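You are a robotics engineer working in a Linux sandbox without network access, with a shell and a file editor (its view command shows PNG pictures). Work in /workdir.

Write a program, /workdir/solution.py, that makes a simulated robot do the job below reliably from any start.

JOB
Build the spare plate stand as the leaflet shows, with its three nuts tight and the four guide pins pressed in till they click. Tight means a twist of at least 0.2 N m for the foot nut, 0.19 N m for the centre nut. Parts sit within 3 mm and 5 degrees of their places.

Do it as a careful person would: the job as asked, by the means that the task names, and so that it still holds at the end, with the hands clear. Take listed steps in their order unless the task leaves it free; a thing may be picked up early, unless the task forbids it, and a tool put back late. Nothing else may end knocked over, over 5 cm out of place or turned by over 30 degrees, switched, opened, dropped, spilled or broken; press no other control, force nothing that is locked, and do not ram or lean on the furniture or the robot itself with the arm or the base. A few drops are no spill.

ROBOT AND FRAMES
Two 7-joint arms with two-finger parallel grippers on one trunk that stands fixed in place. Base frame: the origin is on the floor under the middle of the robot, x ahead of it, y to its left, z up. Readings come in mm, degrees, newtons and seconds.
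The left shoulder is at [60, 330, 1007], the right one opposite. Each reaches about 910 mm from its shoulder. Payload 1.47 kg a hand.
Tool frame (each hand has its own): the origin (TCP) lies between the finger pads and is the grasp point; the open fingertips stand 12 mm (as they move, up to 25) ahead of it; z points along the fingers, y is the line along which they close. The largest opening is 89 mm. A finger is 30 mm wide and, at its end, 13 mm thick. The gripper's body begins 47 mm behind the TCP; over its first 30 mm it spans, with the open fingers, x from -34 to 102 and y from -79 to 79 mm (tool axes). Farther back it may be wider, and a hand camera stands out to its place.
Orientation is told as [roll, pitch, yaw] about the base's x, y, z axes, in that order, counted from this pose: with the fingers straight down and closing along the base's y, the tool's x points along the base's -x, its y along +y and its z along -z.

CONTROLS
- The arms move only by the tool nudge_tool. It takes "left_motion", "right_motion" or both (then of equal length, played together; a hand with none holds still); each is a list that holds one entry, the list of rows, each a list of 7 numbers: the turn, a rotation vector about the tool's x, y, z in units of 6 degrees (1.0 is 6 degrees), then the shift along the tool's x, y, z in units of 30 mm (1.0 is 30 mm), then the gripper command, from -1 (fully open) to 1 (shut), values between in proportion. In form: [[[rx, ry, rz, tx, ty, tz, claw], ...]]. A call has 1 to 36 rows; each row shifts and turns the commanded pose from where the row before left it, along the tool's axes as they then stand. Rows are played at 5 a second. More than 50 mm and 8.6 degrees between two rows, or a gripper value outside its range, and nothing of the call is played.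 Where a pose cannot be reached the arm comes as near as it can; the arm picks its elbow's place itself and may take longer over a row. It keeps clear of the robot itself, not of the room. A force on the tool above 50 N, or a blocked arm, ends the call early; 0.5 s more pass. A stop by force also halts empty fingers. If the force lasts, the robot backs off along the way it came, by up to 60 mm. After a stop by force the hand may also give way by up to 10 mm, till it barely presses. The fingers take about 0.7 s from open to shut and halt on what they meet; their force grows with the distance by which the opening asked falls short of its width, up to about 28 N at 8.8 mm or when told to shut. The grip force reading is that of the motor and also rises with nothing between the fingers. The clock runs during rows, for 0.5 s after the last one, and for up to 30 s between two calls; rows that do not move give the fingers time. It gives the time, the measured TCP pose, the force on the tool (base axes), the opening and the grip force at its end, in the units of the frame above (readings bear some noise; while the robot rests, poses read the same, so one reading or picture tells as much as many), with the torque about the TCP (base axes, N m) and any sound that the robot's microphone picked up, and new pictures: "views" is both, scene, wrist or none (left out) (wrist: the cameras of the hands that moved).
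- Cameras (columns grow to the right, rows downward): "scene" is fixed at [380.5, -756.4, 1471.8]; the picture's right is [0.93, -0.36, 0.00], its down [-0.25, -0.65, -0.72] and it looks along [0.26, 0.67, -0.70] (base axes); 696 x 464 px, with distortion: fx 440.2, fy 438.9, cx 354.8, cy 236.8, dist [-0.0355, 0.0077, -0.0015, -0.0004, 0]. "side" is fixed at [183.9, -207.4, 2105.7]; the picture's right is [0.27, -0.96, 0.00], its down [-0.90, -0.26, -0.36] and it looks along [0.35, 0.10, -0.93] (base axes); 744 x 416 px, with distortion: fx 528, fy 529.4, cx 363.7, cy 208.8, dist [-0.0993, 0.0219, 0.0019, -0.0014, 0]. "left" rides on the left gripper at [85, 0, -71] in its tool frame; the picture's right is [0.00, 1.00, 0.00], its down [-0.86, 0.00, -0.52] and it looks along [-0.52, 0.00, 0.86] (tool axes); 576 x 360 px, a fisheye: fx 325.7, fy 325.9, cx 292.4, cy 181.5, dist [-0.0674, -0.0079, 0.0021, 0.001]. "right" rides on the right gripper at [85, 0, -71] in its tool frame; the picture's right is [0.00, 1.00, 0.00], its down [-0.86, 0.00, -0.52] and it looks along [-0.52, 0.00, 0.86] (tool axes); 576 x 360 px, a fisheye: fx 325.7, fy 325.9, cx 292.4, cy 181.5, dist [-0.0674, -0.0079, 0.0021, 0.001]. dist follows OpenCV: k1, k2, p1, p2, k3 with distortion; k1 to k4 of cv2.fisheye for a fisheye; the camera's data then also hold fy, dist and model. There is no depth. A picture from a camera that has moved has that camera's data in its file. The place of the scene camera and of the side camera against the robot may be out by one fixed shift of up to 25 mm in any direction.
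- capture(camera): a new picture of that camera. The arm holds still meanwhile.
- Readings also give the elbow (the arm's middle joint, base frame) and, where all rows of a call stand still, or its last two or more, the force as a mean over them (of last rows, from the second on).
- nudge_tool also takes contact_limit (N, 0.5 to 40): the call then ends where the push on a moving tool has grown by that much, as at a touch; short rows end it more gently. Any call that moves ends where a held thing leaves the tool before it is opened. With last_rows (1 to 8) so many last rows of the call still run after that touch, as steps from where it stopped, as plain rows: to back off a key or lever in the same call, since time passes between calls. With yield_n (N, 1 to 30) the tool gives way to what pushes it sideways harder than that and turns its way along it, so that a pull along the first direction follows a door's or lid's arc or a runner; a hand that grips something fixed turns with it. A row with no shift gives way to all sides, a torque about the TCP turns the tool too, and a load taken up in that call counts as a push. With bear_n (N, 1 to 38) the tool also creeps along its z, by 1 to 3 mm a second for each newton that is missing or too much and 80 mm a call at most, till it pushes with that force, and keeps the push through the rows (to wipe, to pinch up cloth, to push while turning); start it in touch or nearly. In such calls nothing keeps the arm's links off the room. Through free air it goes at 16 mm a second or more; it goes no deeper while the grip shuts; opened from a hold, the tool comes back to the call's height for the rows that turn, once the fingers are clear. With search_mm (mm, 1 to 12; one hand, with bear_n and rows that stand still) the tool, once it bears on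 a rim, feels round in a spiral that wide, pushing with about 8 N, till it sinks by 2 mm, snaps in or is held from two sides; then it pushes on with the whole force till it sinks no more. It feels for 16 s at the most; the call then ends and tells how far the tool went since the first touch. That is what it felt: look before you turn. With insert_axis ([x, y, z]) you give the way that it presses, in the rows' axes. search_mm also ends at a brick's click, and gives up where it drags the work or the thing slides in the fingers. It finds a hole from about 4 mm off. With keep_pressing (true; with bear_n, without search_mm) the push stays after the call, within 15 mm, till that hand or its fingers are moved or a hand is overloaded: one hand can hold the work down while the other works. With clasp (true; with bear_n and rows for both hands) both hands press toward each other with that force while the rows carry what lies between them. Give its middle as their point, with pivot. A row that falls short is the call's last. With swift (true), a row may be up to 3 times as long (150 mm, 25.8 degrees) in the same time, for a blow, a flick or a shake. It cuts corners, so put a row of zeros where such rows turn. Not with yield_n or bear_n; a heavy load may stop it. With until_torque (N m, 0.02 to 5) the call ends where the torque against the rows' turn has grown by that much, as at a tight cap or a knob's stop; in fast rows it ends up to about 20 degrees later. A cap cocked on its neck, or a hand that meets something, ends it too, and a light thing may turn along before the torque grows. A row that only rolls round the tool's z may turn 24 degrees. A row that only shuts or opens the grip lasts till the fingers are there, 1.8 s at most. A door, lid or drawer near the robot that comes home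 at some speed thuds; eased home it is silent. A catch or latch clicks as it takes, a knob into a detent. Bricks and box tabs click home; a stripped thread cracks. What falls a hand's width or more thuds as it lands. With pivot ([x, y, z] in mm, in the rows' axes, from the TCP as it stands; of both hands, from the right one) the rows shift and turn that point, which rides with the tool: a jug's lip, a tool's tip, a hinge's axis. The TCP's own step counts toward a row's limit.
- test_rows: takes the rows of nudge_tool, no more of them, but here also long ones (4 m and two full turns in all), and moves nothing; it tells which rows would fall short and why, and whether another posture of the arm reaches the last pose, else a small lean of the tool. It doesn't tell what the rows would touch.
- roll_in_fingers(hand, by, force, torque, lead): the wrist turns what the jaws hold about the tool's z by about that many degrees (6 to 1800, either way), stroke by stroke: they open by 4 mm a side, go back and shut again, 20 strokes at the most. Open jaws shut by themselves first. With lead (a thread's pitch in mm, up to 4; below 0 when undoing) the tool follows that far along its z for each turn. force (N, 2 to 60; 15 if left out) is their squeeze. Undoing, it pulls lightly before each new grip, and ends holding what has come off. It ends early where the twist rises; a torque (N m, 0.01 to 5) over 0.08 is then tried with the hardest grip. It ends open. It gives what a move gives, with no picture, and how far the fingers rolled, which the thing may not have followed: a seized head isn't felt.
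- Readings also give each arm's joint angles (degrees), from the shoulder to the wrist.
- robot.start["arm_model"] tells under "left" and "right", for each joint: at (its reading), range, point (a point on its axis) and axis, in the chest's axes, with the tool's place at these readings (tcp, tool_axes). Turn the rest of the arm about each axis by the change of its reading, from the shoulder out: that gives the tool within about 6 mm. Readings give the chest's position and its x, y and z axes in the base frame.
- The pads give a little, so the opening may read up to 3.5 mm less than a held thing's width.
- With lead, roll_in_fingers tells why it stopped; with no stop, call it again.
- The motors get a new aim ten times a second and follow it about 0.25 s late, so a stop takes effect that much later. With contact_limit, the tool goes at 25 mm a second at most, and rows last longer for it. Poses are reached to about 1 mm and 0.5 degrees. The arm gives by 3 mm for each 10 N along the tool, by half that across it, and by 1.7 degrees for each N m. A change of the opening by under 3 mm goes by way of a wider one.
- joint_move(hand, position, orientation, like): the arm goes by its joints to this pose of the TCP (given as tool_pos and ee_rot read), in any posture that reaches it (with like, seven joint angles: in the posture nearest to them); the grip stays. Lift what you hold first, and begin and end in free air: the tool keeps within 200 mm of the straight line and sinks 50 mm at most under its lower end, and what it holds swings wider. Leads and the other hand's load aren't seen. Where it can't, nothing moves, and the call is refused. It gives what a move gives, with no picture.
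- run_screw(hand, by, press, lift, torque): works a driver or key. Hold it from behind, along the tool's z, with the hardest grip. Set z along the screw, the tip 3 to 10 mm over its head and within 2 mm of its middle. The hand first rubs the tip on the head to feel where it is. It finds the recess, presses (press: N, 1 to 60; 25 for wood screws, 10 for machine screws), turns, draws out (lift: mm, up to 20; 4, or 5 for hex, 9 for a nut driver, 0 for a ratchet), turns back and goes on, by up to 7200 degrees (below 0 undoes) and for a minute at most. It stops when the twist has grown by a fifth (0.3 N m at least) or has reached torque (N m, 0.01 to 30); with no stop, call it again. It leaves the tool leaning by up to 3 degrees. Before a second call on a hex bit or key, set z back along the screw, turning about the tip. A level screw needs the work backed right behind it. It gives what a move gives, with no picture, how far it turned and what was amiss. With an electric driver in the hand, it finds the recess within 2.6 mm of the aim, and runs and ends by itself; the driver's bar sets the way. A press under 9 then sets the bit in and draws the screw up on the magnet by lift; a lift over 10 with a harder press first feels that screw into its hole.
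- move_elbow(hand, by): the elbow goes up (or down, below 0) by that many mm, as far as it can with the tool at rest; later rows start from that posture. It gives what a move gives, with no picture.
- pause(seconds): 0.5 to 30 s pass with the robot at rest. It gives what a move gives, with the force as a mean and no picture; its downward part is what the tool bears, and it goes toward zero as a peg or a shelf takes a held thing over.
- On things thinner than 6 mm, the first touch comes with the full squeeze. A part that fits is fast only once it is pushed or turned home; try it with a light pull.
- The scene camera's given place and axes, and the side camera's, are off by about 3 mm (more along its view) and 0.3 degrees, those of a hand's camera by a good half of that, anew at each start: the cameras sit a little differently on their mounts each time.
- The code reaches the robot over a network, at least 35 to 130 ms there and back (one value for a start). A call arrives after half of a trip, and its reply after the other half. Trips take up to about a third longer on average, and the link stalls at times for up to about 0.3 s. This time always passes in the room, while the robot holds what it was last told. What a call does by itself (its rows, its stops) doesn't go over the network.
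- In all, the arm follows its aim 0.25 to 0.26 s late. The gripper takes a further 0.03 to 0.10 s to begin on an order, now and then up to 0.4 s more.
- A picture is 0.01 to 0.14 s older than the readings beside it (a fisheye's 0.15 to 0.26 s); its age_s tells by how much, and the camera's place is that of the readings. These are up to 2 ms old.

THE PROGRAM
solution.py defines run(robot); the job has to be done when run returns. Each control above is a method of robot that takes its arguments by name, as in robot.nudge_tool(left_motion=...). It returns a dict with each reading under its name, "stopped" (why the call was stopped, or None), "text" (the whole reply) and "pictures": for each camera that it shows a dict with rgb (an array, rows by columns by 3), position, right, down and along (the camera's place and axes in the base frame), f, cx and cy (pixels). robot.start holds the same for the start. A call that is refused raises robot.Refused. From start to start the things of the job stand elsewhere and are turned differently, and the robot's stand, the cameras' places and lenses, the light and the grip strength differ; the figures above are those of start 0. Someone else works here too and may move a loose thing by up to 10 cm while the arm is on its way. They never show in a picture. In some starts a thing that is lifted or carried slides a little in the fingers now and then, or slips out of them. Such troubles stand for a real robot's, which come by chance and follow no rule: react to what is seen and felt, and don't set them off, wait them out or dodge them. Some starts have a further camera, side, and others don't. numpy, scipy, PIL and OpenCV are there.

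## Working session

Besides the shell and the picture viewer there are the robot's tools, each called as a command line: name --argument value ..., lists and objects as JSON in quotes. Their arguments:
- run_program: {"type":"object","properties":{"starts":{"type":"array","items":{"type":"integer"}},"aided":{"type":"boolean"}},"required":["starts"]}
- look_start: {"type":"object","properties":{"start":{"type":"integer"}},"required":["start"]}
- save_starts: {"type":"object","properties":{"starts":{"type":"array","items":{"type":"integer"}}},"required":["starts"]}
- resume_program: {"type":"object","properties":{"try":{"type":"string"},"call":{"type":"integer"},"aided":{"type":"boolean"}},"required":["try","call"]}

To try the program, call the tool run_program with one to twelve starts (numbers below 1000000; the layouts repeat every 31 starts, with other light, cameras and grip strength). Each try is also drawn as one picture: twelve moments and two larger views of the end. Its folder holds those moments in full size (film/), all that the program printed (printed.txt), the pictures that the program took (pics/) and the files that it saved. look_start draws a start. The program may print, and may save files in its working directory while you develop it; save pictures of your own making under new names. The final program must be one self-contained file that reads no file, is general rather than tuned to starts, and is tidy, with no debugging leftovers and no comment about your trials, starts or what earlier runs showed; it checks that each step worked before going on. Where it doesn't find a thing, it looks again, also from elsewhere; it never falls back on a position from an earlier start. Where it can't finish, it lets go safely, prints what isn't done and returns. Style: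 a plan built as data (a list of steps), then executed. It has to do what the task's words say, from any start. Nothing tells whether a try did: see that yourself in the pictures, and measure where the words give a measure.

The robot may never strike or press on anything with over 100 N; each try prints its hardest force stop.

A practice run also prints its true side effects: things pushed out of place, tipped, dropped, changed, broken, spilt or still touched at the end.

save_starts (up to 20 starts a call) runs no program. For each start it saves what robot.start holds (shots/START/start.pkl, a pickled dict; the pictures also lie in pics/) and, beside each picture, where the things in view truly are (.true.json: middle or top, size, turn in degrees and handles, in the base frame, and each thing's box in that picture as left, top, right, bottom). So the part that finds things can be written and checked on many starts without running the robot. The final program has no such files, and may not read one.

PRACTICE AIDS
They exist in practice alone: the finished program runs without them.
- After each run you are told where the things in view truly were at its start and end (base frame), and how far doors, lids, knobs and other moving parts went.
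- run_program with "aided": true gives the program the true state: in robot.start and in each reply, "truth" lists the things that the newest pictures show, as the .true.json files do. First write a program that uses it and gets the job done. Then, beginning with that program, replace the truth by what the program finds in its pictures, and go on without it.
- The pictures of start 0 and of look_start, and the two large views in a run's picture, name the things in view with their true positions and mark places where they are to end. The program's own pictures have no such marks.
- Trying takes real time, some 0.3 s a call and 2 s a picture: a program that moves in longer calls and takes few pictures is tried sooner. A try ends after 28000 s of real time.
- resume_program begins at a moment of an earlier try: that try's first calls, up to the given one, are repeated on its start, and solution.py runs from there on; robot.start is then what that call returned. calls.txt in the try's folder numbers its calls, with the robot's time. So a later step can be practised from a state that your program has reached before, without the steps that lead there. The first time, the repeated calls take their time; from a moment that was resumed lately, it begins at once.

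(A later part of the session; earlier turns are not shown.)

```bash
cd /workdir; ls dev dev/src; wc dev/src/*; cat dev/src/a_geometry.py dev/src/b_parts.py
```

```text
dev:
cam0.py
e1.py
e2.py
e3.py
e4.py
e5.py
e6.py
e7.py
lib0.py
lib1.py
load.py
mont.py
pt.py
src
vt.py

dev/src:
a_geometry.py
b_parts.py
c_vision.py
d_arm.py
e_bench.py
f_planner.py
  197  1026  8216 dev/src/a_geometry.py
   58   333  2613 dev/src/b_parts.py
  214  1425 12027 dev/src/c_vision.py
  176   944  7950 dev/src/d_arm.py
   88   582  4851 dev/src/e_bench.py
  205  1330 10098 dev/src/f_planner.py
  938  5640 45755 total
"""Builds the spare plate stand from the leaflet.

The hand cameras find the parts and keep a model of the table up to date, a
planner picks a hand, a grasp and a clear path for each part, and the steps of
PLAN are carried out in order, each checked before the next one begins.
Lengths are in mm, angles in degrees, poses are 4 x 4 matrices in the base frame.
"""
import itertools
import math
from dataclasses import dataclass, field, replace

import cv2
import numpy as np
from numpy.linalg import inv, norm
from scipy.spatial.transform import Rotation

HANDS = ("left", "right")
TABLE = 740.0


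class Trouble(Exception):
    """Something did not go as planned."""


# ---------------------------------------------------------------- geometry

def frame(place=(0, 0, 0), yaw=0.0, pitch=0.0, roll=0.0):
    (cy, sy), (cp, sp), (cr, sr) = ((math.cos(a), math.sin(a)) for a in map(math.radians, (yaw, pitch, roll)))
    return np.array([[cy * cp, cy * sp * sr - sy * cr, cy * sp * cr + sy * sr, place[0]],
                     [sy * cp, sy * sp * sr + cy * cr, sy * sp * cr - cy * sr, place[1]],
                     [-sp, cp * sr, cp * cr, place[2]],
                     [0.0, 0.0, 0.0, 1.0]])


def twist(amounts):
    """The small motion given by three shifts and three turns about x, y and z."""
    return frame(amounts[:3], *amounts[:2:-1])


def apply(pose, points):
    return np.asarray(points, float) @ pose[:3, :3].T + pose[:3, 3]


def shifted(pose, by):
    return frame(by) @ pose


def raised(pose, by):
    return shifted(pose, (0, 0, by))


def turned(pose, centre, angle):
    """The pose after a turn about the vertical through a point."""
    return frame(centre, angle) @ frame(-np.asarray(centre)) @ pose


def heading(vector):
    return math.degrees(math.atan2(vector[1], vector[0]))


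def wrap(angle):
    return (angle + 180) % 360 - 180


def turn_between(a, b):
    return math.degrees(math.acos(np.clip((np.trace(a[:3, :3].T @ b[:3, :3]) - 1) / 2, -1, 1)))


class Solids:
    """A union of boxes and cylinders, each with its own frame and half sizes."""

    def __init__(self, poses=(), halves=(), rounds=()):
        self.poses = np.reshape(poses, (-1, 4, 4)).astype(float)
        self.halves = np.reshape(halves, (-1, 3)).astype(float)
        self.rounds = np.array(rounds, bool)

    def __add__(self, other):
        return Solids(np.concatenate([self.poses, other.poses]), np.concatenate([self.halves, other.halves]),
                      np.concatenate([self.rounds, other.rounds]))

    def __iter__(self):
        return (Solids(*one) for one in zip(self.poses, self.halves, self.rounds[:, None]))

    def at(self, pose):
        return Solids(pose @ self.poses, self.halves, self.rounds)

    def grown(self, by):
        return Solids(self.poses, self.halves + by, self.rounds)

    def local(self, points):
        return (np.asarray(points, float)[None] - self.poses[:, None, :3, 3]) @ self.poses[:, :3, :3]

    def distances(self, points):
        """The signed distance of every point from every solid."""
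        local = self.local(points)
        out = np.abs(local) - self.halves[:, None]
        radial = np.hypot(local[self.rounds, :, 0], local[self.rounds, :, 1]) - self.halves[self.rounds, :1]
        out[self.rounds, :, 0], out[self.rounds, :, 1] = radial, -np.inf
        return norm(np.maximum(out, 0), axis=2) + np.minimum(out.max(axis=2), 0)

    def distance(self, points):
        return self.distances(points).min(axis=0, initial=np.inf)

    def only(self, keep):
        return Solids(self.poses[keep], self.halves[keep], self.rounds[keep])

    def near(self, point, radius):
        return self.only(self.distances([point])[:, 0] < radius)

    def gaps(self, poses, others, rise=0.0):
        """The least room between these solids, set at each pose and swept up by rise, and each of the others."""
        mine = poses[:, None] @ self.poses
        mine[..., 2, 3] += rise / 2
        found = others.distances(mine[..., :3, 3].reshape(-1, 3)).T.reshape(*mine.shape[:2], -1)
        found -= norm(self.halves, axis=1)[:, None] + rise / 2
        pose, own, other = np.nonzero(found < 30)
        a, b = mine[pose, own], others.poses[other]
        axes_a, axes_b = a[:, :3, :3].transpose(0, 2, 1), b[:, :3, :3].transpose(0, 2, 1)
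        axes = np.concatenate([axes_a, axes_b, np.cross(axes_a[:, :, None], axes_b[:, None]).reshape(-1, 9, 3) + 1e-9], axis=1)
        axes /= norm(axes, axis=2, keepdims=True)
        room = np.abs(axes @ (b - a)[:, :3, 3:])[..., 0] - np.abs(axes[..., 2]) * rise / 2
        for placed, halves, rounds in ((a, self.halves[own], self.rounds[own]), (b, others.halves[other], others.rounds[other])):
            x, y, z = (np.abs(axes @ placed[:, :3, :3]) * halves[:, None]).transpose(2, 0, 1)
            room -= np.where(rounds[:, None], np.hypot(x, y), x + y) + z
        found[pose, own, other] = room.max(axis=1, initial=-np.inf)
        return found.min(axis=1)

    def hides(self, eye, points):
        """For each point, whether a solid lies between it and the eye."""
        start = self.local([eye])
        ray = self.local(points) - start + 1e-9
        one, two = (-self.halves[:, None] - start) / ray, (self.halves[:, None] - start) / ray
        enter, leave = np.minimum(one, two), np.maximum(one, two)
        start, ray = start[self.rounds, :, :2], ray[self.rounds, :, :2]
        square = (ray * ray).sum(axis=2)
        middle = -(ray * start).sum(axis=2) / square
        spread = np.sqrt(np.maximum(middle ** 2 - ((start * start).sum(axis=2) - self.halves[self.rounds, :1] ** 2) / square, 0))
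        enter[self.rounds, :, 0], leave[self.rounds, :, 0] = middle - spread, middle + spread
        enter, leave = enter.max(axis=2), leave.min(axis=2)
        return ((enter < leave) & (enter < 1) & (leave > 0)).any(axis=0)

    def skin(self, step):
        """Points spread over the surface."""
        found = [np.zeros((0, 3))]
        for pose, half, is_round in zip(self.poses, self.halves, self.rounds):
            grid = np.stack(np.meshgrid(*(np.linspace(-1, 1, int(2 * h / step) + 2) for h in half)), -1).reshape(-1, 3)
            grid = grid[np.abs(grid).max(axis=1) == 1]
            if is_round:
                grid[:, :2] *= (np.abs(grid[:, :2]).max(axis=1) / (norm(grid[:, :2], axis=1) + 1e-9))[:, None]
            found.append(apply(pose, grid * half))
        return np.concatenate(found)

    def rims(self, step):
        """Points along all edges, as rows of: place, normal of one face, normal of the other."""
        found = [np.zeros((0, 3, 3))]
        for pose, half, is_round in zip(self.poses, self.halves, self.rounds):
            axes, rows = np.eye(3), []
            if is_round:
                for angle in np.linspace(0, math.tau, max(12, int(math.tau * half[0] / step)), endpoint=False):
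                    out = np.array([math.cos(angle), math.sin(angle), 0])
                    rows += [(half * (out + end), out, end) for end in (axes[2], -axes[2])]
            else:
                for axis, one, two in itertools.product(range(3), (1, -1), (1, -1)):
                    count = max(1, int(2 * half[axis] / step))
                    normals = one * axes[axis - 1], two * axes[axis - 2]
                    rows += [(half * (sum(normals) + along * axes[axis]), *normals)
                             for along in (2 * np.arange(count) + 1) / count - 1]
            rows = np.array(rows) @ pose[:3, :3].T
            rows[:, 0] += pose[:3, 3]
            found.append(rows)
        return np.concatenate(found)


def block(xs, ys, zs):
    low, high = np.sort(np.array([xs, ys, zs], float), axis=1).T
    return Solids(frame((low + high) / 2), (high - low) / 2, [False])


def slab(length, width, zs, places=((0, 0),)):
    return union(block((x - length / 2, x + length / 2), (y - width / 2, y + width / 2), zs) for x, y in places)


def rod(diameter, zs, places=((0, 0),)):
    boxes = slab(diameter, diameter, zs, places)
    return Solids(boxes.poses, boxes.halves, ~boxes.rounds)


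def union(solids):
    return sum(solids, Solids())


def pair(x):
    return [(x, 0), (-x, 0)]


def corners(x, y):
    return [(x, y), (x, -y), (-x, y), (-x, -y)]


# ---------------------------------------------------------------- the things on the table

@dataclass(eq=False)
class Kind:
    """A type of thing. Its frame lies in the middle of its underside, with x along its length."""
    name: str
    colours: tuple
    solids: Solids
    holes: Solids = field(default_factory=Solids)
    is_round: bool = False
    count: int = 1

    def __post_init__(self):
        self.skin = self.solids.skin(6)
        self.height = self.skin[:, 2].max()
        self.radius = norm(self.skin[:, :2], axis=1).max()
        step = np.clip(self.radius / 20, 1.5, 8)
        rims = self.solids.rims(step)
        filled = sum(self.solids.distance(rims[:, 0] + 0.2 * (a * rims[:, 1] + b * rims[:, 2])) < 0
                     for a, b in corners(1, 1))
        mouths = self.holes.rims(step)
        mouths = mouths[self.solids.distance(mouths[:, 0] + 0.2 * mouths[:, 2]) > 0]
        self.edges = np.concatenate([rims[filled == 1], mouths])


BASE = Kind("base", ("dark",), slab(230, 130, (0, 13)) + rod(6, (13, 34), pair(78)))
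COLUMN = Kind("column", ("metal",), slab(190, 56, (0, 6)) + slab(80, 42, (6, 136)),
              rod(8.5, (0, 6), pair(78)) + slab(74, 36, (3, 136)))
SLIDE = Kind("slide", ("dark",), slab(73, 35, (0, 55)) + slab(81, 43, (55, 68))
             + rod(6, (68, 91)) + rod(6, (68, 79), pair(28)))
CARRIER = Kind("carrier", ("metal",), slab(94, 48, (0, 10)) + slab(30, 120, (0, 10), pair(62))
               + rod(5, (10, 17), corners(54, 31.5)), rod(8.5, (0, 10), [(0, 0)] + pair(28)) + rod(9.5, (0, 10), corners(62, 50)))
RAIL = Kind("rail", ("blue",), slab(122, 18, (0, 16)), count=2)
FOOT_NUT = Kind("foot nut", ("orange", "wood"), rod(28, (0, 16)), is_round=True, count=2)
CENTRE_NUT = Kind("centre nut", ("metal", "wood"), rod(26, (0, 13)), is_round=True)
PIN = Kind("guide pin", ("red",), rod(7, (0, 9)) + rod(14, (9, 29)) + rod(6.5, (29, 39)), is_round=True, count=4)
HOLDER = Kind("parts holder", ("dark",), slab(84, 84, (0, 17)))
REST = Kind("wooden rest", ("wood", "orange"), slab(102, 10, (0, 12)) + slab(10, 76, (0, 12), pair(56)))
LEAFLET = Kind("leaflet", ("metal", "dark", "blue", "red", "orange", "wood"), slab(420, 193, (0, 2)))
LEAFLET_BOARD = Kind("leaflet's board", (), slab(420, 2, (0, 328)).at(frame((0, -96, 0), roll=-36)))
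PARTS = (COLUMN, CARRIER, SLIDE, RAIL, FOOT_NUT, PIN, CENTRE_NUT)


@dataclass(eq=False)
class Thing:
    kind: Kind
    pose: np.ndarray
    loose: bool = True

    @property
    def place(self):
        return self.pose[:3, 3]

    @property
    def solids(self):
        return self.kind.solids.at(self.pose)
```

```bash
cd /workdir; cat dev/src/c_vision.py dev/src/e_bench.py
```

```text
# ---------------------------------------------------------------- pictures

# Log colour against the table's: red over green, blue over green, brightness.
PALETTE = (("table", 0.0, 0.0, -0.1), ("table", 0.02, 0.0, -0.7), ("metal", 0.23, 0.06, 0.1), ("dark", 0.2, 0.13, -0.65),
           ("blue", -0.2, 0.5, -0.3), ("red", 1.2, -0.1, -0.9), ("orange", 0.62, -0.8, 0.0), ("wood", 0.47, -0.25, 0.0))
UNKNOWN = len(PALETTE)


class View:
    """One picture of a hand camera, with the solids of the hand that may stand in its way."""

    def __init__(self, picture, fingers, mount):
        axes = np.array([picture["right"], picture["down"], picture["along"]], float).T
        self.given = frame(picture["position"])
        self.given[:3, :3] = Rotation.from_matrix(axes).as_matrix()
        self.focal, self.middle = np.array([picture["f"], picture["fy"]]), np.array([picture["cx"], picture["cy"]])
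        self.lens = np.append(np.array(picture["dist"])[::-1], 1)
        self.fingers, self.mount = fingers, mount
        self.image = np.sqrt(np.asarray(picture["rgb"], np.float32) + 4)
        self.size = np.array(self.image.shape[1::-1])
        self.labels = self.classify(picture["rgb"])
        self.labels[~self.holds(np.indices(self.size).T, 0)] = UNKNOWN
        self.blank(self.labels, fingers)

    @property
    def pose(self):
        return self.given @ self.mount

    @staticmethod
    def classify(rgb):
        red, green, blue = cv2.split(np.log(cv2.GaussianBlur(np.asarray(rgb, np.float32), (0, 0), 0.7) + 4))
        colour = np.stack([red - green, blue - green, green], -1)
        table = (np.abs(colour[..., 0] + 0.22) < 0.11) & (np.abs(colour[..., 1] + 0.14) < 0.12) & (green > 4)
        colour -= np.median(colour[table], axis=0) if table.sum() > 500 else (-0.2, -0.14, 4.9)
        return np.argmin([norm((colour - entry[1:]) * (1, 1, 0.25), axis=-1) for entry in PALETTE], axis=0).astype(np.uint8)

    def project(self, points):
        pose = self.pose
        seen = (points - pose[:3, 3]) @ pose[:3, :3]
        radius = np.hypot(seen[..., 0], seen[..., 1]) + 1e-9
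        angle = np.minimum(np.arctan2(radius, seen[..., 2]), 1.4)
        return seen[..., :2] * (angle * np.polyval(self.lens, angle ** 2) / radius)[..., None] * self.focal + self.middle

    def holds(self, pixels, border=4):
        return ((pixels > border) & (pixels < self.size - 1 - border)).all(axis=-1) & (norm(pixels - self.middle, axis=-1) < 310)

    def blank(self, labels, solids):
        """Marks the pixels that these solids cover as unknown."""
        covered = np.zeros_like(labels)
        for solid in solids:
            cv2.fillConvexPoly(covered, cv2.convexHull(np.round(self.project(solid.rims(15)[:, 0])).astype(np.int32)), 1)
        labels[cv2.dilate(covered, np.ones((5, 5), np.uint8)) > 0] = UNKNOWN

    def sample(self, pixels):
        return cv2.remap(self.image, pixels.astype(np.float32), None, cv2.INTER_CUBIC, borderMode=cv2.BORDER_REPLICATE)

    def find_edges(self, pixels, normals, reach):
        """For each pixel, the offset along its normal to the nearest clear edge, and that edge's contrast."""
        offsets = np.arange(-reach - 1.5, reach + 1.6, 0.5)
        line = pixels[:, None] + offsets[:, None] * normals[:, None]
        sideways = normals[:, None, ::-1] * (1, -1)
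        profile = sum(self.sample(line + side * sideways) for side in (-1, 0, 1)) / 3
        slope = norm(profile[:, 4:] - profile[:, :-4], axis=2)
        before, here, after = slope[:, :-2], slope[:, 1:-1], slope[:, 2:]
        peaks = np.where((here >= before) & (here > after), here, 0)
        best = np.argmax(np.minimum(peaks, 2.5) * np.exp(-(offsets[3:-3] / reach) ** 2), axis=1)
        before, here, after, contrast = (a[np.arange(len(best)), best] for a in (before, here, after, peaks))
        return offsets[3:-3][best] + np.clip(0.25 * (after - before) / (2 * here - before - after + 1e-6), -0.5, 0.5), contrast


def outline(kind, pose, view, others):
    """The points of a thing's edges that a view shows, and their directions, in the thing's frame."""
    eye = apply(inv(pose), view.pose[:3, 3])
    places, one, two = kind.edges.transpose(1, 0, 2)
    rows = [(places, np.cross(one, two), one + two)]
    for solid in kind.solids:
        centre, (radius, _, half) = solid.poses[0, :3, 3], solid.halves[0]
        distance = norm((eye - centre)[:2])
        if solid.rounds[0] and distance > 2 * radius:
            for side in (1, -1):
                out = frame(yaw=heading(eye - centre) + side * math.degrees(math.acos(radius / distance)))[:3, 0]
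                line = centre + radius * out + np.arange(1 - half, half, 2)[:, None] * (0, 0, 1)
                rows.append((line, np.tile((0, 0, 1), (len(line), 1)), np.tile(out, (len(line), 1))))
    places, directions, outward = (np.concatenate(column) for column in zip(*rows))
    keep = view.holds(view.project(apply(pose, places)))
    keep &= ~(kind.solids.at(pose) + others + view.fingers).hides(view.pose[:3, 3], apply(pose, places + 0.3 * outward))
    return places[keep], directions[keep]


def align(kind, views, others, place, freedom, reaches):
    """Finds the amounts for which the thing's edges, set out by place(amounts), meet those in the views.

    Returns the amounts and the share of the expected edge points that the views confirm.
    """
    freedom = np.array(freedom, float)
    amounts, support = np.zeros(len(freedom)), 0.0
    for reach in reaches:
        pose, sightings = place(amounts), []
        for view in views:
            points, directions = outline(kind, pose, view, others)
            if len(points):
                pixels = view.project(apply(pose, points))
                normals = (view.project(apply(pose, points + directions)) - pixels)[:, ::-1] * (1, -1)
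                normals /= norm(normals, axis=1, keepdims=True) + 1e-9
                offsets, contrast = view.find_edges(pixels, normals, reach)
                sightings.append((view, points, normals, (pixels * normals).sum(axis=1) + offsets, contrast))
        if sum(len(s[1]) for s in sightings) < 12:
            return amounts, 0.0
        contrast = np.concatenate([s[4] for s in sightings])

        def errors(trial):
            pose = place(trial)
            return np.concatenate([(view.project(apply(pose, points)) * normals).sum(axis=1) - edge
                                   for view, points, normals, edge, _ in sightings])

        error = errors(amounts)
        slopes = np.array([(errors(amounts + step) - error) * 100 for step in np.diag(freedom) / 100]).T
        change = np.zeros(len(freedom))
        for _ in range(6):
            weight = np.clip(contrast - 0.2, 0, 1) / (1 + ((error + slopes @ change) / (0.3 * reach)) ** 2)
            change = -np.linalg.solve(slopes.T @ (weight[:, None] * slopes) + 4 * np.eye(len(freedom)),
                                      slopes.T @ (weight * error) + 4 * amounts / (freedom + 1e-9))
        amounts = amounts + change * freedom
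        support = np.mean((np.abs(error + slopes @ change) < 1.2) & (contrast > 0.35))
    return amounts, support


def refine(kind, pose, views, others, freedom, reaches=(8, 5, 3, 2, 2), pivot=None):
    """Fits a thing's pose to the views. Freedom is how far it may shift and turn in the pivot's frame."""
    pivot = frame(pose[:3, 3], heading(pose[:3, 0])) if pivot is None else pivot
    inside = inv(pivot) @ pose

    def place(amounts):
        return pivot @ twist(amounts) @ inside

    amounts, support = align(kind, views, others, place, freedom, reaches)
    return place(amounts), support


def calibrate(pose, views, others):
    """Finds how a camera really sits on its hand from its views of the base. Returns that and the base's pose."""
    def place(amounts):
        for view in views:
            view.mount = twist(amounts[3:])
        return pose @ frame((amounts[0], amounts[1], 0), amounts[2])

    amounts, support = align(BASE, views, others, place, (10, 10, 3, 2, 2, 2, 0.2, 0.2, 0.2), (6, 4, 3, 2, 2))
    return twist(amounts[3:]), place(amounts), support


class Chart:
    """What the views show over a region of the table, on level planes, with known things left out."""
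    CELL = 2.0

    def __init__(self, views, xs, ys):
        self.views, self.labels = views, [view.labels.copy() for view in views]
        xs, ys = (low + self.CELL * np.arange(4 * int((high - low) / self.CELL / 4)) for low, high in (xs, ys))
        self.grid = np.stack(np.meshgrid(xs, ys, [0.0]), -1)[:, :, 0]
        self.pixels = {}

    def leave_out(self, solids):
        for view, labels in zip(self.views, self.labels):
            view.blank(labels, solids)

    def level(self, height):
        """The label that each view gives to each cell of a plane."""
        if height not in self.pixels:
            sparse = cv2.resize(self.grid, None, fx=0.25, fy=0.25) + (0, 0, TABLE + height)
            self.pixels[height] = [cv2.resize(view.project(sparse).astype(np.float32), None, fx=4, fy=4) for view in self.views]
        return np.array([cv2.remap(labels, pixels, None, cv2.INTER_NEAREST, borderValue=UNKNOWN)
                         for labels, pixels in zip(self.labels, self.pixels[height])])

    def share(self, height, colours):
        """For each cell, the share of the views with one of the colours there, and whether any view shows it."""
        labels = self.level(height)
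        known = (labels != UNKNOWN).sum(axis=0)
        wanted = np.array([entry[0] in colours for entry in PALETTE] + [False])[labels].sum(axis=0)
        return (wanted / np.maximum(known, 1)).astype(np.float32), known > 0

    def candidates(self, kind, posture, count=4):
        """The poses at which a thing lying in this posture best matches the colours, best first."""
        skin, solids, holes = apply(posture, kind.skin), kind.solids.at(posture), kind.holes.at(posture)
        half = int(norm(skin[:, :2], axis=1).max() / self.CELL) + 7
        cells = np.stack(np.meshgrid(*2 * [np.arange(-half, half + 1) * self.CELL], [0.0]), -1).reshape(-1, 3)
        tops = np.zeros(len(cells))
        for height in np.arange(2, skin[:, 2].max() + 1, 2):
            tops[solids.distance(cells + (0, 0, height - 1)) < 0] = height
        filled = (holes.distance(cells + np.outer(tops - 1, (0, 0, 1))) > 0).reshape(2 * half + 1, -1)
        tops, layers = tops.reshape(filled.shape), []
        for height in np.unique(tops[tops > 0]):
            face, above = np.uint8(tops == height), np.uint8(tops >= height)
            if face.sum() > 0.12 * (tops > 0).sum():
                own, known = self.share(height, kind.colours)
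                table = np.minimum(2 * self.share(height, ("table",))[0], 1)
                ring = cv2.dilate(face, np.ones((9, 9))) > cv2.dilate(above, np.ones((3, 3)))
                layers += [(face * filled, np.where(known, own, 0.45), 1.0), (ring, np.where(known, table, 0.5), 0.7)]
        level = abs(posture[2, 2]) > 0.9
        yaws = [0.0] if kind.is_round and level else np.arange(0, 180 if level else 360, min(12, 200 / half))
        best, best_yaw = np.zeros(self.grid.shape[:2], np.float32), np.zeros(self.grid.shape[:2])
        for yaw in yaws:
            turn, score = cv2.getRotationMatrix2D((half, half), -float(yaw), 1), 0
            for mask, values, weight in layers:
                mask = cv2.warpAffine(mask.astype(np.float32), turn, mask.shape)
                score = score + weight * cv2.filter2D(values, -1, mask / mask.sum(), borderType=cv2.BORDER_CONSTANT)
            score = score / sum(layer[2] for layer in layers)
            best_yaw[score > best], best = yaw, np.maximum(best, score)
        found = []
        for _ in range(count):
            cell = np.unravel_index(best.argmax(), best.shape)
            found.append((best[cell], frame(self.grid[cell] + (0, 0, TABLE), best_yaw[cell]) @ posture))
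            best[norm(self.grid - self.grid[cell], axis=-1) < max(0.6 * half * self.CELL, 14)] = 0
        return found


# ---------------------------------------------------------------- what is where

class Bench:
    """The model of the table and of all things on it."""

    def __init__(self):
        self.things = []
        self.room = block((200, 1500), (-1500, 1500), (TABLE - 100, TABLE))
        self.xs, self.ys = (200.0, 1150.0), (-850.0, 850.0)

    def all(self, kind, loose=None):
        return [thing for thing in self.things if thing.kind is kind and loose in (None, thing.loose)]

    def missing(self, kinds):
        return [kind for kind in kinds if len(self.all(kind)) < kind.count]

    def solids(self, *but):
        return union(thing.solids for thing in self.things if thing not in but)

    def obstacles(self, *but):
        """The room and all things but those named, the loose ones with a margin round them."""
        return self.room + union(thing.solids.grown(2.0 * (thing.loose and thing.kind is not REST))
                                 for thing in self.things if thing not in but)

    def measure_room(self, views):
        """Finds the table's edges, the wall behind it and the leaflet's sloping board."""
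        chart = Chart(views, self.xs, self.ys)
        table = cv2.morphologyEx(np.uint8(chart.share(0, ("table",))[0] > 0.3), cv2.MORPH_OPEN, np.ones((3, 3)))
        _, regions, stats, _ = cv2.connectedComponentsWithStats(table)
        cells = chart.grid[regions == 1 + stats[1:, cv2.CC_STAT_AREA].argmax()]
        self.xs, self.ys = (tuple(np.percentile(cells[:, axis], (0.2, 99.8))) for axis in (0, 1))
        self.room += block((self.xs[1], self.xs[1] + 200), (-1500, 1500), (0, 2000))
        self.discover(views, [LEAFLET], threshold=1.1)
        for leaflet in self.all(LEAFLET):
            facing = leaflet.pose @ frame(yaw=0 if leaflet.pose[0, 1] > 0 else 180)
            self.things.append(Thing(LEAFLET_BOARD, facing, loose=False))

    def discover(self, views, kinds, around=None, threshold=1.42):
        """Looks in the views for the missing things of these kinds, all over the table or near a point."""
        xs, ys = (self.xs[0] - 30, self.xs[1] + 30), (self.ys[0] - 30, self.ys[1] + 30)
        if around is not None:
            xs, ys = ((max(low, at - 240), min(high, at + 240)) for (low, high), at in zip((xs, ys), around))
        chart = Chart(views, xs, ys)
        chart.leave_out(self.solids())
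        for kind in kinds:
            while self.missing([kind]):
                best, best_score = None, threshold
                for match, pose in chart.candidates(kind, frame((0, 0, 8 if kind is CARRIER else 0)), 3):
                    if match + 1 > best_score < 1.7 and match > 0.6:
                        pose, support = self.fit(Thing(kind, pose), views, 8)
                        if match + support > best_score:
                            best, best_score = pose, match + support
                if best is None:
                    break
                self.things.append(Thing(kind, best, loose=kind not in (BASE, LEAFLET)))
                chart.leave_out(kind.solids.at(best))

    def fit(self, thing, views, slack):
        """The pose of a thing on the table that best meets the views, and how well they confirm it."""
        lean = slack / 2 if thing.kind is CARRIER else 0
        freedom = (slack, slack, lean, lean, lean, 0 if thing.kind.is_round else slack)
        distance = min(norm(view.pose[:3, 3] - thing.place) for view in views)
        first = np.clip(slack * 325 / distance, 4, 14)
        return refine(thing.kind, thing.pose, views, self.solids(thing), freedom, (first, first * 0.6, 3, 2, 2))

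    def is_gone(self, thing, view):
        """Whether a view shows bare table where the thing's upper faces should be."""
        points = apply(thing.pose, thing.kind.skin)
        solids = thing.solids
        points = points[(solids.distance(points + (0, 0, 1)) > 0.7) & (solids.distance(points - (0, 0, 1)) <= 0.01)]
        pixels = view.project(points)
        seen = view.holds(pixels, 8) & ~(self.solids() + view.fingers).hides(view.pose[:3, 3], points + (0, 0, 0.5))
        if seen.sum() < max(4, 0.3 * len(points)):
            return False
        columns, rows = np.round(pixels[seen]).astype(int).T
        names = np.array([entry[0] for entry in PALETTE] + [""])[view.labels[rows, columns]]
        return np.mean(names == "table") > 0.55

    def review(self, view):
        """Forgets the loose things that the view shows to have left their places, and looks for them nearby."""
        gone = [thing for thing in self.things
                if thing.loose and norm(thing.place - view.pose[:3, 3]) < 520 and self.is_gone(thing, view)]
        self.things = [thing for thing in self.things if thing not in gone]
        for thing in gone:
            self.discover([view], [thing.kind], thing.place, threshold=1.5)
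        return gone
```

```bash
cd /workdir; cat dev/src/d_arm.py dev/src/f_planner.py
```

```text
# ---------------------------------------------------------------- the arms

FINGERS_DOWN = np.diag([-1.0, 1.0, -1.0, 1.0])
OPEN = 89.0
CAMERA = np.array([85.0, 0.0, -71.0])
PALM = (block((-32, 32), (-53, 53), (-47, -150)) + block((-9, 9), (-86, 86), (-45, -90)) + block((-58, -32), (-18, 18), (-78, -117))
        + block((70, 110), (-16, 16), (-62, -99)) + block((32, 80), (-10, 10), (-85, -135)) + rod(84, (-150, -290))).grown(3)
UPPER_ARM, FOREARM, ELBOW_BENDS, WRIST_BACK, WRIST_OFFSET, LINK_RADIUS = 297.7, 351.2, (10.16, 12.75), 247.0, 76.0, 55.0
FULL_STRETCH = 640.0


def tool(place, yaw=0.0, pitch=0.0, roll=0.0):
    return frame(place, yaw, pitch, roll) @ FINGERS_DOWN


def tool_angles(pose):
    """Yaw, pitch and roll of a tool pose."""
    return Rotation.from_matrix((pose @ FINGERS_DOWN)[:3, :3]).as_euler("ZYX", degrees=True)


def fingertip(opening):
    """How far the fingertips stand ahead of the TCP."""
    return float(np.interp(opening, (0, 13, 26, 45, 67, 89), (24.3, 25.3, 25.0, 23.5, 19.5, 12.5)))


def fingers(opening):
    tip, inner = fingertip(opening), opening / 2
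    return union(block((-half, half), (side * inner, side * (inner + thick)), zs) for side in (1, -1)
                 for half, thick, zs in ((15, 13, (tip, tip - 34)), (15, 21, (tip - 34, tip - 46)), (13, 32, (tip - 46, -50))))


def side_of(hand):
    return 1 if hand == "left" else -1


def shoulder(hand):
    return np.array([60.0, 330.0 * side_of(hand), 1007.0])


def outward(hand, place):
    """The tool's yaw at which the last joint is in the middle of its range."""
    return 180 + heading(place - shoulder(hand))


class Posture:
    """How an arm stands, elbow up, for each of a list of tool poses."""

    def __init__(self, hand, poses):
        poses = np.reshape(poses, (-1, 4, 4))
        across, along = poses[:, :3, 0], poses[:, :3, 2]
        hub = poses[:, :3, 3] - WRIST_BACK * along - shoulder(hand)
        forearm = np.column_stack([hub[:, :2], -0.5 * norm(hub[:, :2], axis=1)])

        def dot(a, b):
            return (a * b).sum(axis=1)

        def square_to_tool(vector):
            return vector - dot(vector, along)[:, None] * along

        def pointing(rise):
            return np.column_stack([np.cos(rise) * np.cos(bearing), np.cos(rise) * np.sin(bearing), np.sin(rise)])

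        ahead = square_to_tool(hub * (1, 1, 0))
        ahead /= norm(ahead, axis=1, keepdims=True)
        for _ in range(8):
            offset = square_to_tool(forearm)
            offset += np.maximum(0.3 - dot(offset, ahead), 0)[:, None] * ahead
            offset /= norm(offset, axis=1, keepdims=True)
            wrist = hub - WRIST_OFFSET * offset
            self.stretch = norm(wrist, axis=1)
            span = np.clip(self.stretch, 60, UPPER_ARM + FOREARM - 0.01)
            bearing, rise = np.arctan2(wrist[:, 1], wrist[:, 0]), np.arcsin(wrist[:, 2] / self.stretch)
            upper = np.arccos((UPPER_ARM ** 2 + span ** 2 - FOREARM ** 2) / (2 * UPPER_ARM * span))
            lower = np.arccos((FOREARM ** 2 + span ** 2 - UPPER_ARM ** 2) / (2 * FOREARM * span))
            forearm = pointing(rise - lower - math.radians(ELBOW_BENDS[1]))
        level, hinge, sign = np.cross((0, 0, 1), pointing(0 * rise)), np.cross(offset, along), -side_of(hand)
        self.joints = np.degrees(np.column_stack([
            sign * bearing, np.pi / 2 - rise - upper, 0 * rise, upper + lower,
            sign * np.arctan2(dot(np.cross(level, hinge), forearm), dot(level, hinge)), np.arctan2(dot(forearm, offset), dot(forearm, along)),
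            sign * np.arctan2(dot(np.cross(offset, across), along), dot(offset, across))]))
        self.joints += (0, -ELBOW_BENDS[0], 0, sum(ELBOW_BENDS), 0, 0, 0)
        self.links = shoulder(hand) + wrist[:, None] - np.array([0, 60, 120])[:, None] * forearm[:, None]

    @property
    def strain(self):
        """How near the arm is to its limits: 0 at ease, infinite beyond them."""
        _, _, _, elbow, roll, bend, spin = self.joints.T
        used = np.array([(self.stretch - 600) / (FULL_STRETCH - 600), (elbow - 145) / 20, (np.abs(roll) - 60) / 50,
                         (35 - bend) / 55, (bend - 125) / 25, (np.abs(spin) - 100) / 50]).clip(0)
        return np.where(used.max(axis=0) > 1, np.inf, (used ** 2).sum(axis=0) + np.abs(spin) / 400)


def within_reach(hand, poses):
    """The poses, each drawn toward the shoulder as far as the arm needs."""
    poses = np.array(poses)
    for _ in range(4):
        inward = (shoulder(hand) - poses[:, :3, 3]) * (1, 1, 0)
        excess = np.maximum(Posture(hand, poses).stretch - FULL_STRETCH + 0.5, 0)
        poses[:, :3, 3] += inward * (1.05 * excess / norm(inward, axis=1))[:, None]
    return list(poses)


def line(hand, start, end, step=40.0, turn=7.5):
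    """Poses along the straight way from one pose to another, never winding the wrist through its limit."""
    first, last = tool_angles(start), tool_angles(end)
    for angles, pose in ((first, start), (last, end)):
        middle = outward(hand, pose[:3, 3])
        angles[0] = middle + wrap(angles[0] - middle)
    way = end[:3, 3] - start[:3, 3]
    count = max(1, math.ceil(max(norm(way) / step, norm(last - first) / turn)))
    return [tool(start[:3, 3] + way * t, *(first + (last - first) * t)) for t in np.arange(1, count + 1) / count]


class Arm:
    def __init__(self, robot, hand):
        self.robot, self.hand, self.reply = robot, hand, robot.start
        self.opening, self.mount = OPEN, np.eye(4)

    def read(self, name):
        return np.array(self.reply[f"{self.hand}_{name}"], float)

    @property
    def pose(self):
        return tool(self.read("tool_pos"), *self.read("ee_rot")[::-1])

    @property
    def width(self):
        return float(self.read("gripper_width"))

    def play(self, poses, openings=None, **options):
        """Moves through the poses, starting from the measured one. Returns why it was stopped, if it was."""
        openings = openings or [self.opening] * len(poses)
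        rows, last = [], self.pose
        for pose, opening in zip(poses, openings):
            change, last = inv(last) @ pose, pose
            turn = Rotation.from_matrix(change[:3, :3]).as_rotvec(degrees=True)
            rows.append(np.round([*turn / 6, *change[:3, 3] / 30, np.clip(1 - 2 * opening / OPEN, -1, 1)], 6).tolist())
        for first in range(0, len(rows), 36):
            self.reply = self.robot.nudge_tool(**{f"{self.hand}_motion": [rows[first:first + 36]]}, **options)
            if self.reply["stopped"]:
                break
        self.opening = openings[-1]
        return self.reply["stopped"]

    def follow(self, poses):
        stopped = self.play(poses + poses[-1:])
        if stopped:
            raise Trouble(f"the {self.hand} arm was stopped: {stopped}")

    def go(self, pose, step=20.0):
        self.follow(line(self.hand, self.pose, pose, step))

    def settle(self, pose, tolerance=0.3):
        """Goes to a pose nearby and corrects until the readings agree with it."""
        for _ in range(4):
            error = pose[:3, 3] - self.pose[:3, 3]
            if norm(error * (1, 1, 0.5)) < tolerance and turn_between(pose, self.pose) < tolerance:
                return
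            self.go(pose, 12)

    def grip(self, opening):
        self.play([self.pose], [opening])

    def wait(self, seconds=0.5):
        self.reply = self.robot.pause(seconds=seconds)

    def swing(self, pose):
        """Goes to a pose through free air by the joints, ending with the elbow up."""
        self.reply = self.robot.joint_move(hand=self.hand, position=pose[:3, 3].tolist(), orientation=tool_angles(pose)[::-1].tolist(),
                                           like=Posture(self.hand, pose).joints[0].tolist())

    def look(self):
        picture = self.robot.capture(camera=self.hand)["pictures"][self.hand]
        return View(picture, fingers(self.width).grown(1.5).at(self.pose), self.mount)


# ---------------------------------------------------------------- planning

HOVER = 60.0
LEANS = (0, *(sign * lean for lean in (10, 18, 25, 32, 39, 46, 55, 65) for sign in (1, -1)))


@dataclass(eq=False)
class Grip:
    """A way to hold a part: the tool's pose in the part's frame, and the fingers' gap while holding and when open."""
    pose: np.ndarray
    width: float
    opening: float
    cost: float


def grips(width, floors, offsets=(0,), yaw=0, slack=(12, 6), cost=0.0):
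    """Grips across one pair of faces, leaning about the line of closing, with the fingers' lowest corner at a floor."""
    found = []
    for (rank, floor), offset, pitch, gap in itertools.product(enumerate(floors), offsets, LEANS, slack):
        lean, side = abs(pitch), 1 if pitch < 0 else -1
        pose = tool((0, 0, 0), 0, pitch)
        corner = np.array([offset - side * 15 * (1 - lean / 45), 0, floor])
        pose[:3, 3] = corner - pose[:3, :3] @ (15 * side, 0, fingertip(width))
        found.append(Grip(frame(yaw=yaw) @ pose, width, min(width + gap, OPEN),
                          cost + (lean / 25) ** 2 + abs(offset) / 40 + 0.6 * rank + 0.5 * (gap < 10)))
    return found


GRIPS = {
    COLUMN: grips(42, (100,)) + grips(80, (104,), yaw=90, slack=(9,), cost=3),
    SLIDE: grips(43, (57,), (0, -15, 15)) + grips(81, (57,), yaw=90, slack=(8,), cost=4),
    CARRIER: grips(48, (2.0, 4.0)),
    RAIL: grips(18, (2.5,), (0, -30, 30, -42, 42)),
    FOOT_NUT: grips(28, (2.5,)),
    CENTRE_NUT: grips(26, (3.0,)),
    PIN: grips(14, (13, 19), (0, -8, 8)),
}
# Grips set askew, whose closing turns a part that lies crosswise at the end of the arm's reach.
SKEW_GRIPS = {kind: [replace(grip, width=OPEN - 2) for yaw in yaws for grip in grips(width, floors, yaw=yaw, slack=(OPEN,))]
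              for kind, width, floors, yaws in ((SLIDE, 43, (48, 57), (-22, 22, -32, 32)), (RAIL, 18, (3,), (-30, 30, -45, 45)))}


@dataclass(eq=False)
class Move:
    """One carrying of a part: which hand, how it holds the part, and the part's pose at the end."""
    thing: Thing
    hand: str
    grip: Grip
    held: np.ndarray
    goal: np.ndarray
    cost: float
    purpose: str = "fit"


def symmetries(kind):
    return np.array([frame(yaw=yaw) for yaw in range(0, 360, 15 if kind.is_round else 180)])


def room_around(hand, poses, riding, solids, rise=0.0):
    """For each tool pose and each solid, the room left by the palm, the forearm and what else rides with the tool."""
    links = Posture(hand, poses).links
    forearm = solids.distances(links.reshape(-1, 3)).T.reshape(*links.shape[:2], -1).min(axis=1) - LINK_RADIUS
    return np.minimum((PALM + riding).gaps(poses, solids, rise), forearm)


def crowding(hand, poses, grip, solids, rise):
    """How tight it is to come down to each pose, close, open and rise again: 0 with room to spare, infinite if impossible."""
    room = room_around(hand, poses, fingers(grip.opening) + fingers(grip.width + 1), solids, rise)
    return np.where(room.min(axis=1) < 0.6, np.inf, 3 * ((1 - room / 5).clip(0) ** 2).sum(axis=1))


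class Options:
    """The costs of holding a part with one hand at each of a set of poses, worked out only as far as needed."""

    def __init__(self, hand, choices, poses, solids, rise):
        self.hand, self.choices, self.poses, self.rise = hand, choices, poses, rise
        self.solids = solids.near(poses[0, :3, 3], 480)
        self.tools = poses[None] @ np.array([grip.pose for grip in choices])[:, None]
        self.strain = np.maximum(*(Posture(hand, raised(self.tools, by)).strain for by in (0, rise))).reshape(len(choices), -1)

    def best(self, index, limit):
        """The cheapest pose for a grip and its cost, which is infinite if there is none under the limit."""
        costs = np.where(self.strain[index] < limit, self.strain[index], np.inf)
        possible = np.isfinite(costs)
        if possible.any():
            costs[possible] += crowding(self.hand, self.tools[index, possible], self.choices[index], self.solids, self.rise)
        return self.poses[costs.argmin()], costs.min()


def plan_carry(bench, thing, goals, rise, limit=30.0):
    """The best way to carry a thing to one of the goals in one go, or None."""
    choices, turns, others, best = GRIPS[thing.kind], symmetries(thing.kind), bench.obstacles(thing), None
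    for hand in HANDS:
        picks = Options(hand, choices, thing.pose @ turns, others + thing.solids.grown(-0.5), HOVER)
        puts = Options(hand, choices, np.concatenate([goal @ turns for goal in goals]), others, rise)
        bounds = np.array([grip.cost for grip in choices]) + picks.strain.min(axis=1) + puts.strain.min(axis=1)
        for index in np.argsort(bounds):
            grip = choices[index]
            if bounds[index] + 2 >= limit:
                break
            end, put_cost = puts.best(index, limit - grip.cost - picks.strain[index].min())
            start, pick_cost = picks.best(index, limit - grip.cost - put_cost)
            if grip.cost + pick_cost + put_cost < limit:
                limit, turn = grip.cost + pick_cost + put_cost, inv(thing.pose) @ start
                best = Move(thing, hand, grip, turn @ grip.pose, end @ inv(turn), limit)
    return best


def free_poses(bench, thing, keep_out):
    """Groups of poses on bare table, those with most room and nearest to both arms first."""
    kind, others = thing.kind, bench.solids(thing) + keep_out
    edge = 30 + kind.radius / 2
    xs, ys = (np.arange(low + edge, high - edge, 20) for low, high in (bench.xs, bench.ys))
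    spots = np.stack(np.meshgrid(xs, ys, [TABLE]), -1).reshape(-1, 3)
    room = others.distance(spots + (0, 0, 6)) - kind.radius
    costs = np.max([norm(spots - shoulder(hand), axis=1) for hand in HANDS], axis=0) - 4 * room.clip(max=40)
    for _ in range(14):
        spot = spots[costs.argmin()]
        costs[norm(spots - spot, axis=1) < 50] = np.inf
        poses = np.array([frame(spot, yaw) for yaw in range(0, 1 if kind.is_round else 180, 30)])
        poses = poses[kind.solids.gaps(poses, others).min(axis=1) > 12]
        if len(poses):
            yield list(poses)


def plan_staging(bench, thing, is_better, keep_out=Solids()):
    """A way to set a thing down elsewhere on the table, at a pose for which is_better holds, or None."""
    start = thing.pose
    for poses in free_poses(bench, thing, keep_out):
        move = plan_carry(bench, thing, poses, HOVER)
        if move:
            thing.pose = move.goal
            good, thing.pose = is_better(), start
            if good:
                return replace(move, purpose="stage")
    return None


def plan_twist(bench, thing):
    """A skew grip that turns a thing where it lies, or None."""
    choices, best = SKEW_GRIPS.get(thing.kind), None
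    swept = rod(2 * thing.kind.radius, (1, 10)).gaps(thing.pose[None], bench.solids(thing))
    for hand in HANDS if choices and swept.min() > 0 else ():
        picks = Options(hand, choices, thing.pose @ symmetries(thing.kind), bench.obstacles(thing) + thing.solids, HOVER)
        for index, grip in enumerate(choices):
            start, cost = picks.best(index, 10)
            if cost + grip.cost < (best.cost if best else np.inf):
                best = Move(thing, hand, grip, inv(thing.pose) @ start @ grip.pose, thing.pose, cost + grip.cost, "twist")
    return best


def plan_move(bench, things, goal, rise):
    """The next move that brings one of the things to the goal or nearer to it, or None."""
    best = None
    for thing in sorted(things, key=lambda thing: norm(thing.place - goal[:3, 3])):
        best = plan_carry(bench, thing, [goal], rise, best.cost - 1 if best else 30) or best
    if best and best.cost < 11:
        return best
    for thing in things:
        limit = best.cost - 3 if best else 30
        move = plan_staging(bench, thing, lambda: plan_carry(bench, thing, [goal], rise, limit))
        if move and move.cost < limit:
            return move
    return best or next(filter(None, (plan_twist(bench, thing) for thing in things)), None)


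def plan_strokes(bench, kind, seated, *but):
    """The hand, the grip and the run of yaws with which a nut is best turned down to its seat, or None."""
    best, best_score = None, -np.inf
    solids = bench.obstacles(*but).near(seated[:3, 3], 400)
    for hand, grip in itertools.product(HANDS, GRIPS[kind]):
        if grip.cost > 3 or grip.opening < grip.width + 10:
            continue
        yaws = outward(hand, seated[:3, 3]) + np.arange(140, -141, -10)
        poses = np.array([frame(seated[:3, 3], yaw) @ grip.pose for yaw in yaws])
        costs = Posture(hand, poses).strain + crowding(hand, poses, grip, solids, 25)
        for first, steps in itertools.product(range(len(yaws)), range(4, 13)):
            run = costs[first:first + steps + 1]
            score = 4 * math.log(steps) - run.max() - grip.cost / 2
            if len(run) > steps and score > best_score:
                best, best_score = (hand, grip, yaws[first], yaws[first + steps]), score
    return best


def route(hand, start, end, riding, solids):
    """A path up, across and down that keeps the hand and what it holds well clear of everything."""
    best, least = None, -20.0
    low = max(start[2, 3], end[2, 3])
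    for top in np.arange(low, max(low, 1120) + 1, 25):
        stops = [start, raised(start, top - start[2, 3]), raised(end, top - end[2, 3]), end]
        path = np.array(within_reach(hand, [start] + [pose for a, b in zip(stops, stops[1:]) if not np.allclose(a, b)
                                                      for pose in line(hand, a, b, 36)]))
        room = room_around(hand, path, riding, solids)
        away = norm(path[:, :3, 3] - path[[0, -1], None, :3, 3], axis=2)
        wanted = np.minimum(28, (room[[0, -1], None].clip(max=8) - 1 + 0.3 * away[..., None]).min(axis=0))
        spare = (room - wanted).min()
        if spare > least:
            best, least = list(path[1:]) or [end], spare
        if spare >= 0:
            break
    if best is None:
        raise Trouble("there is no clear path")
    return best
```

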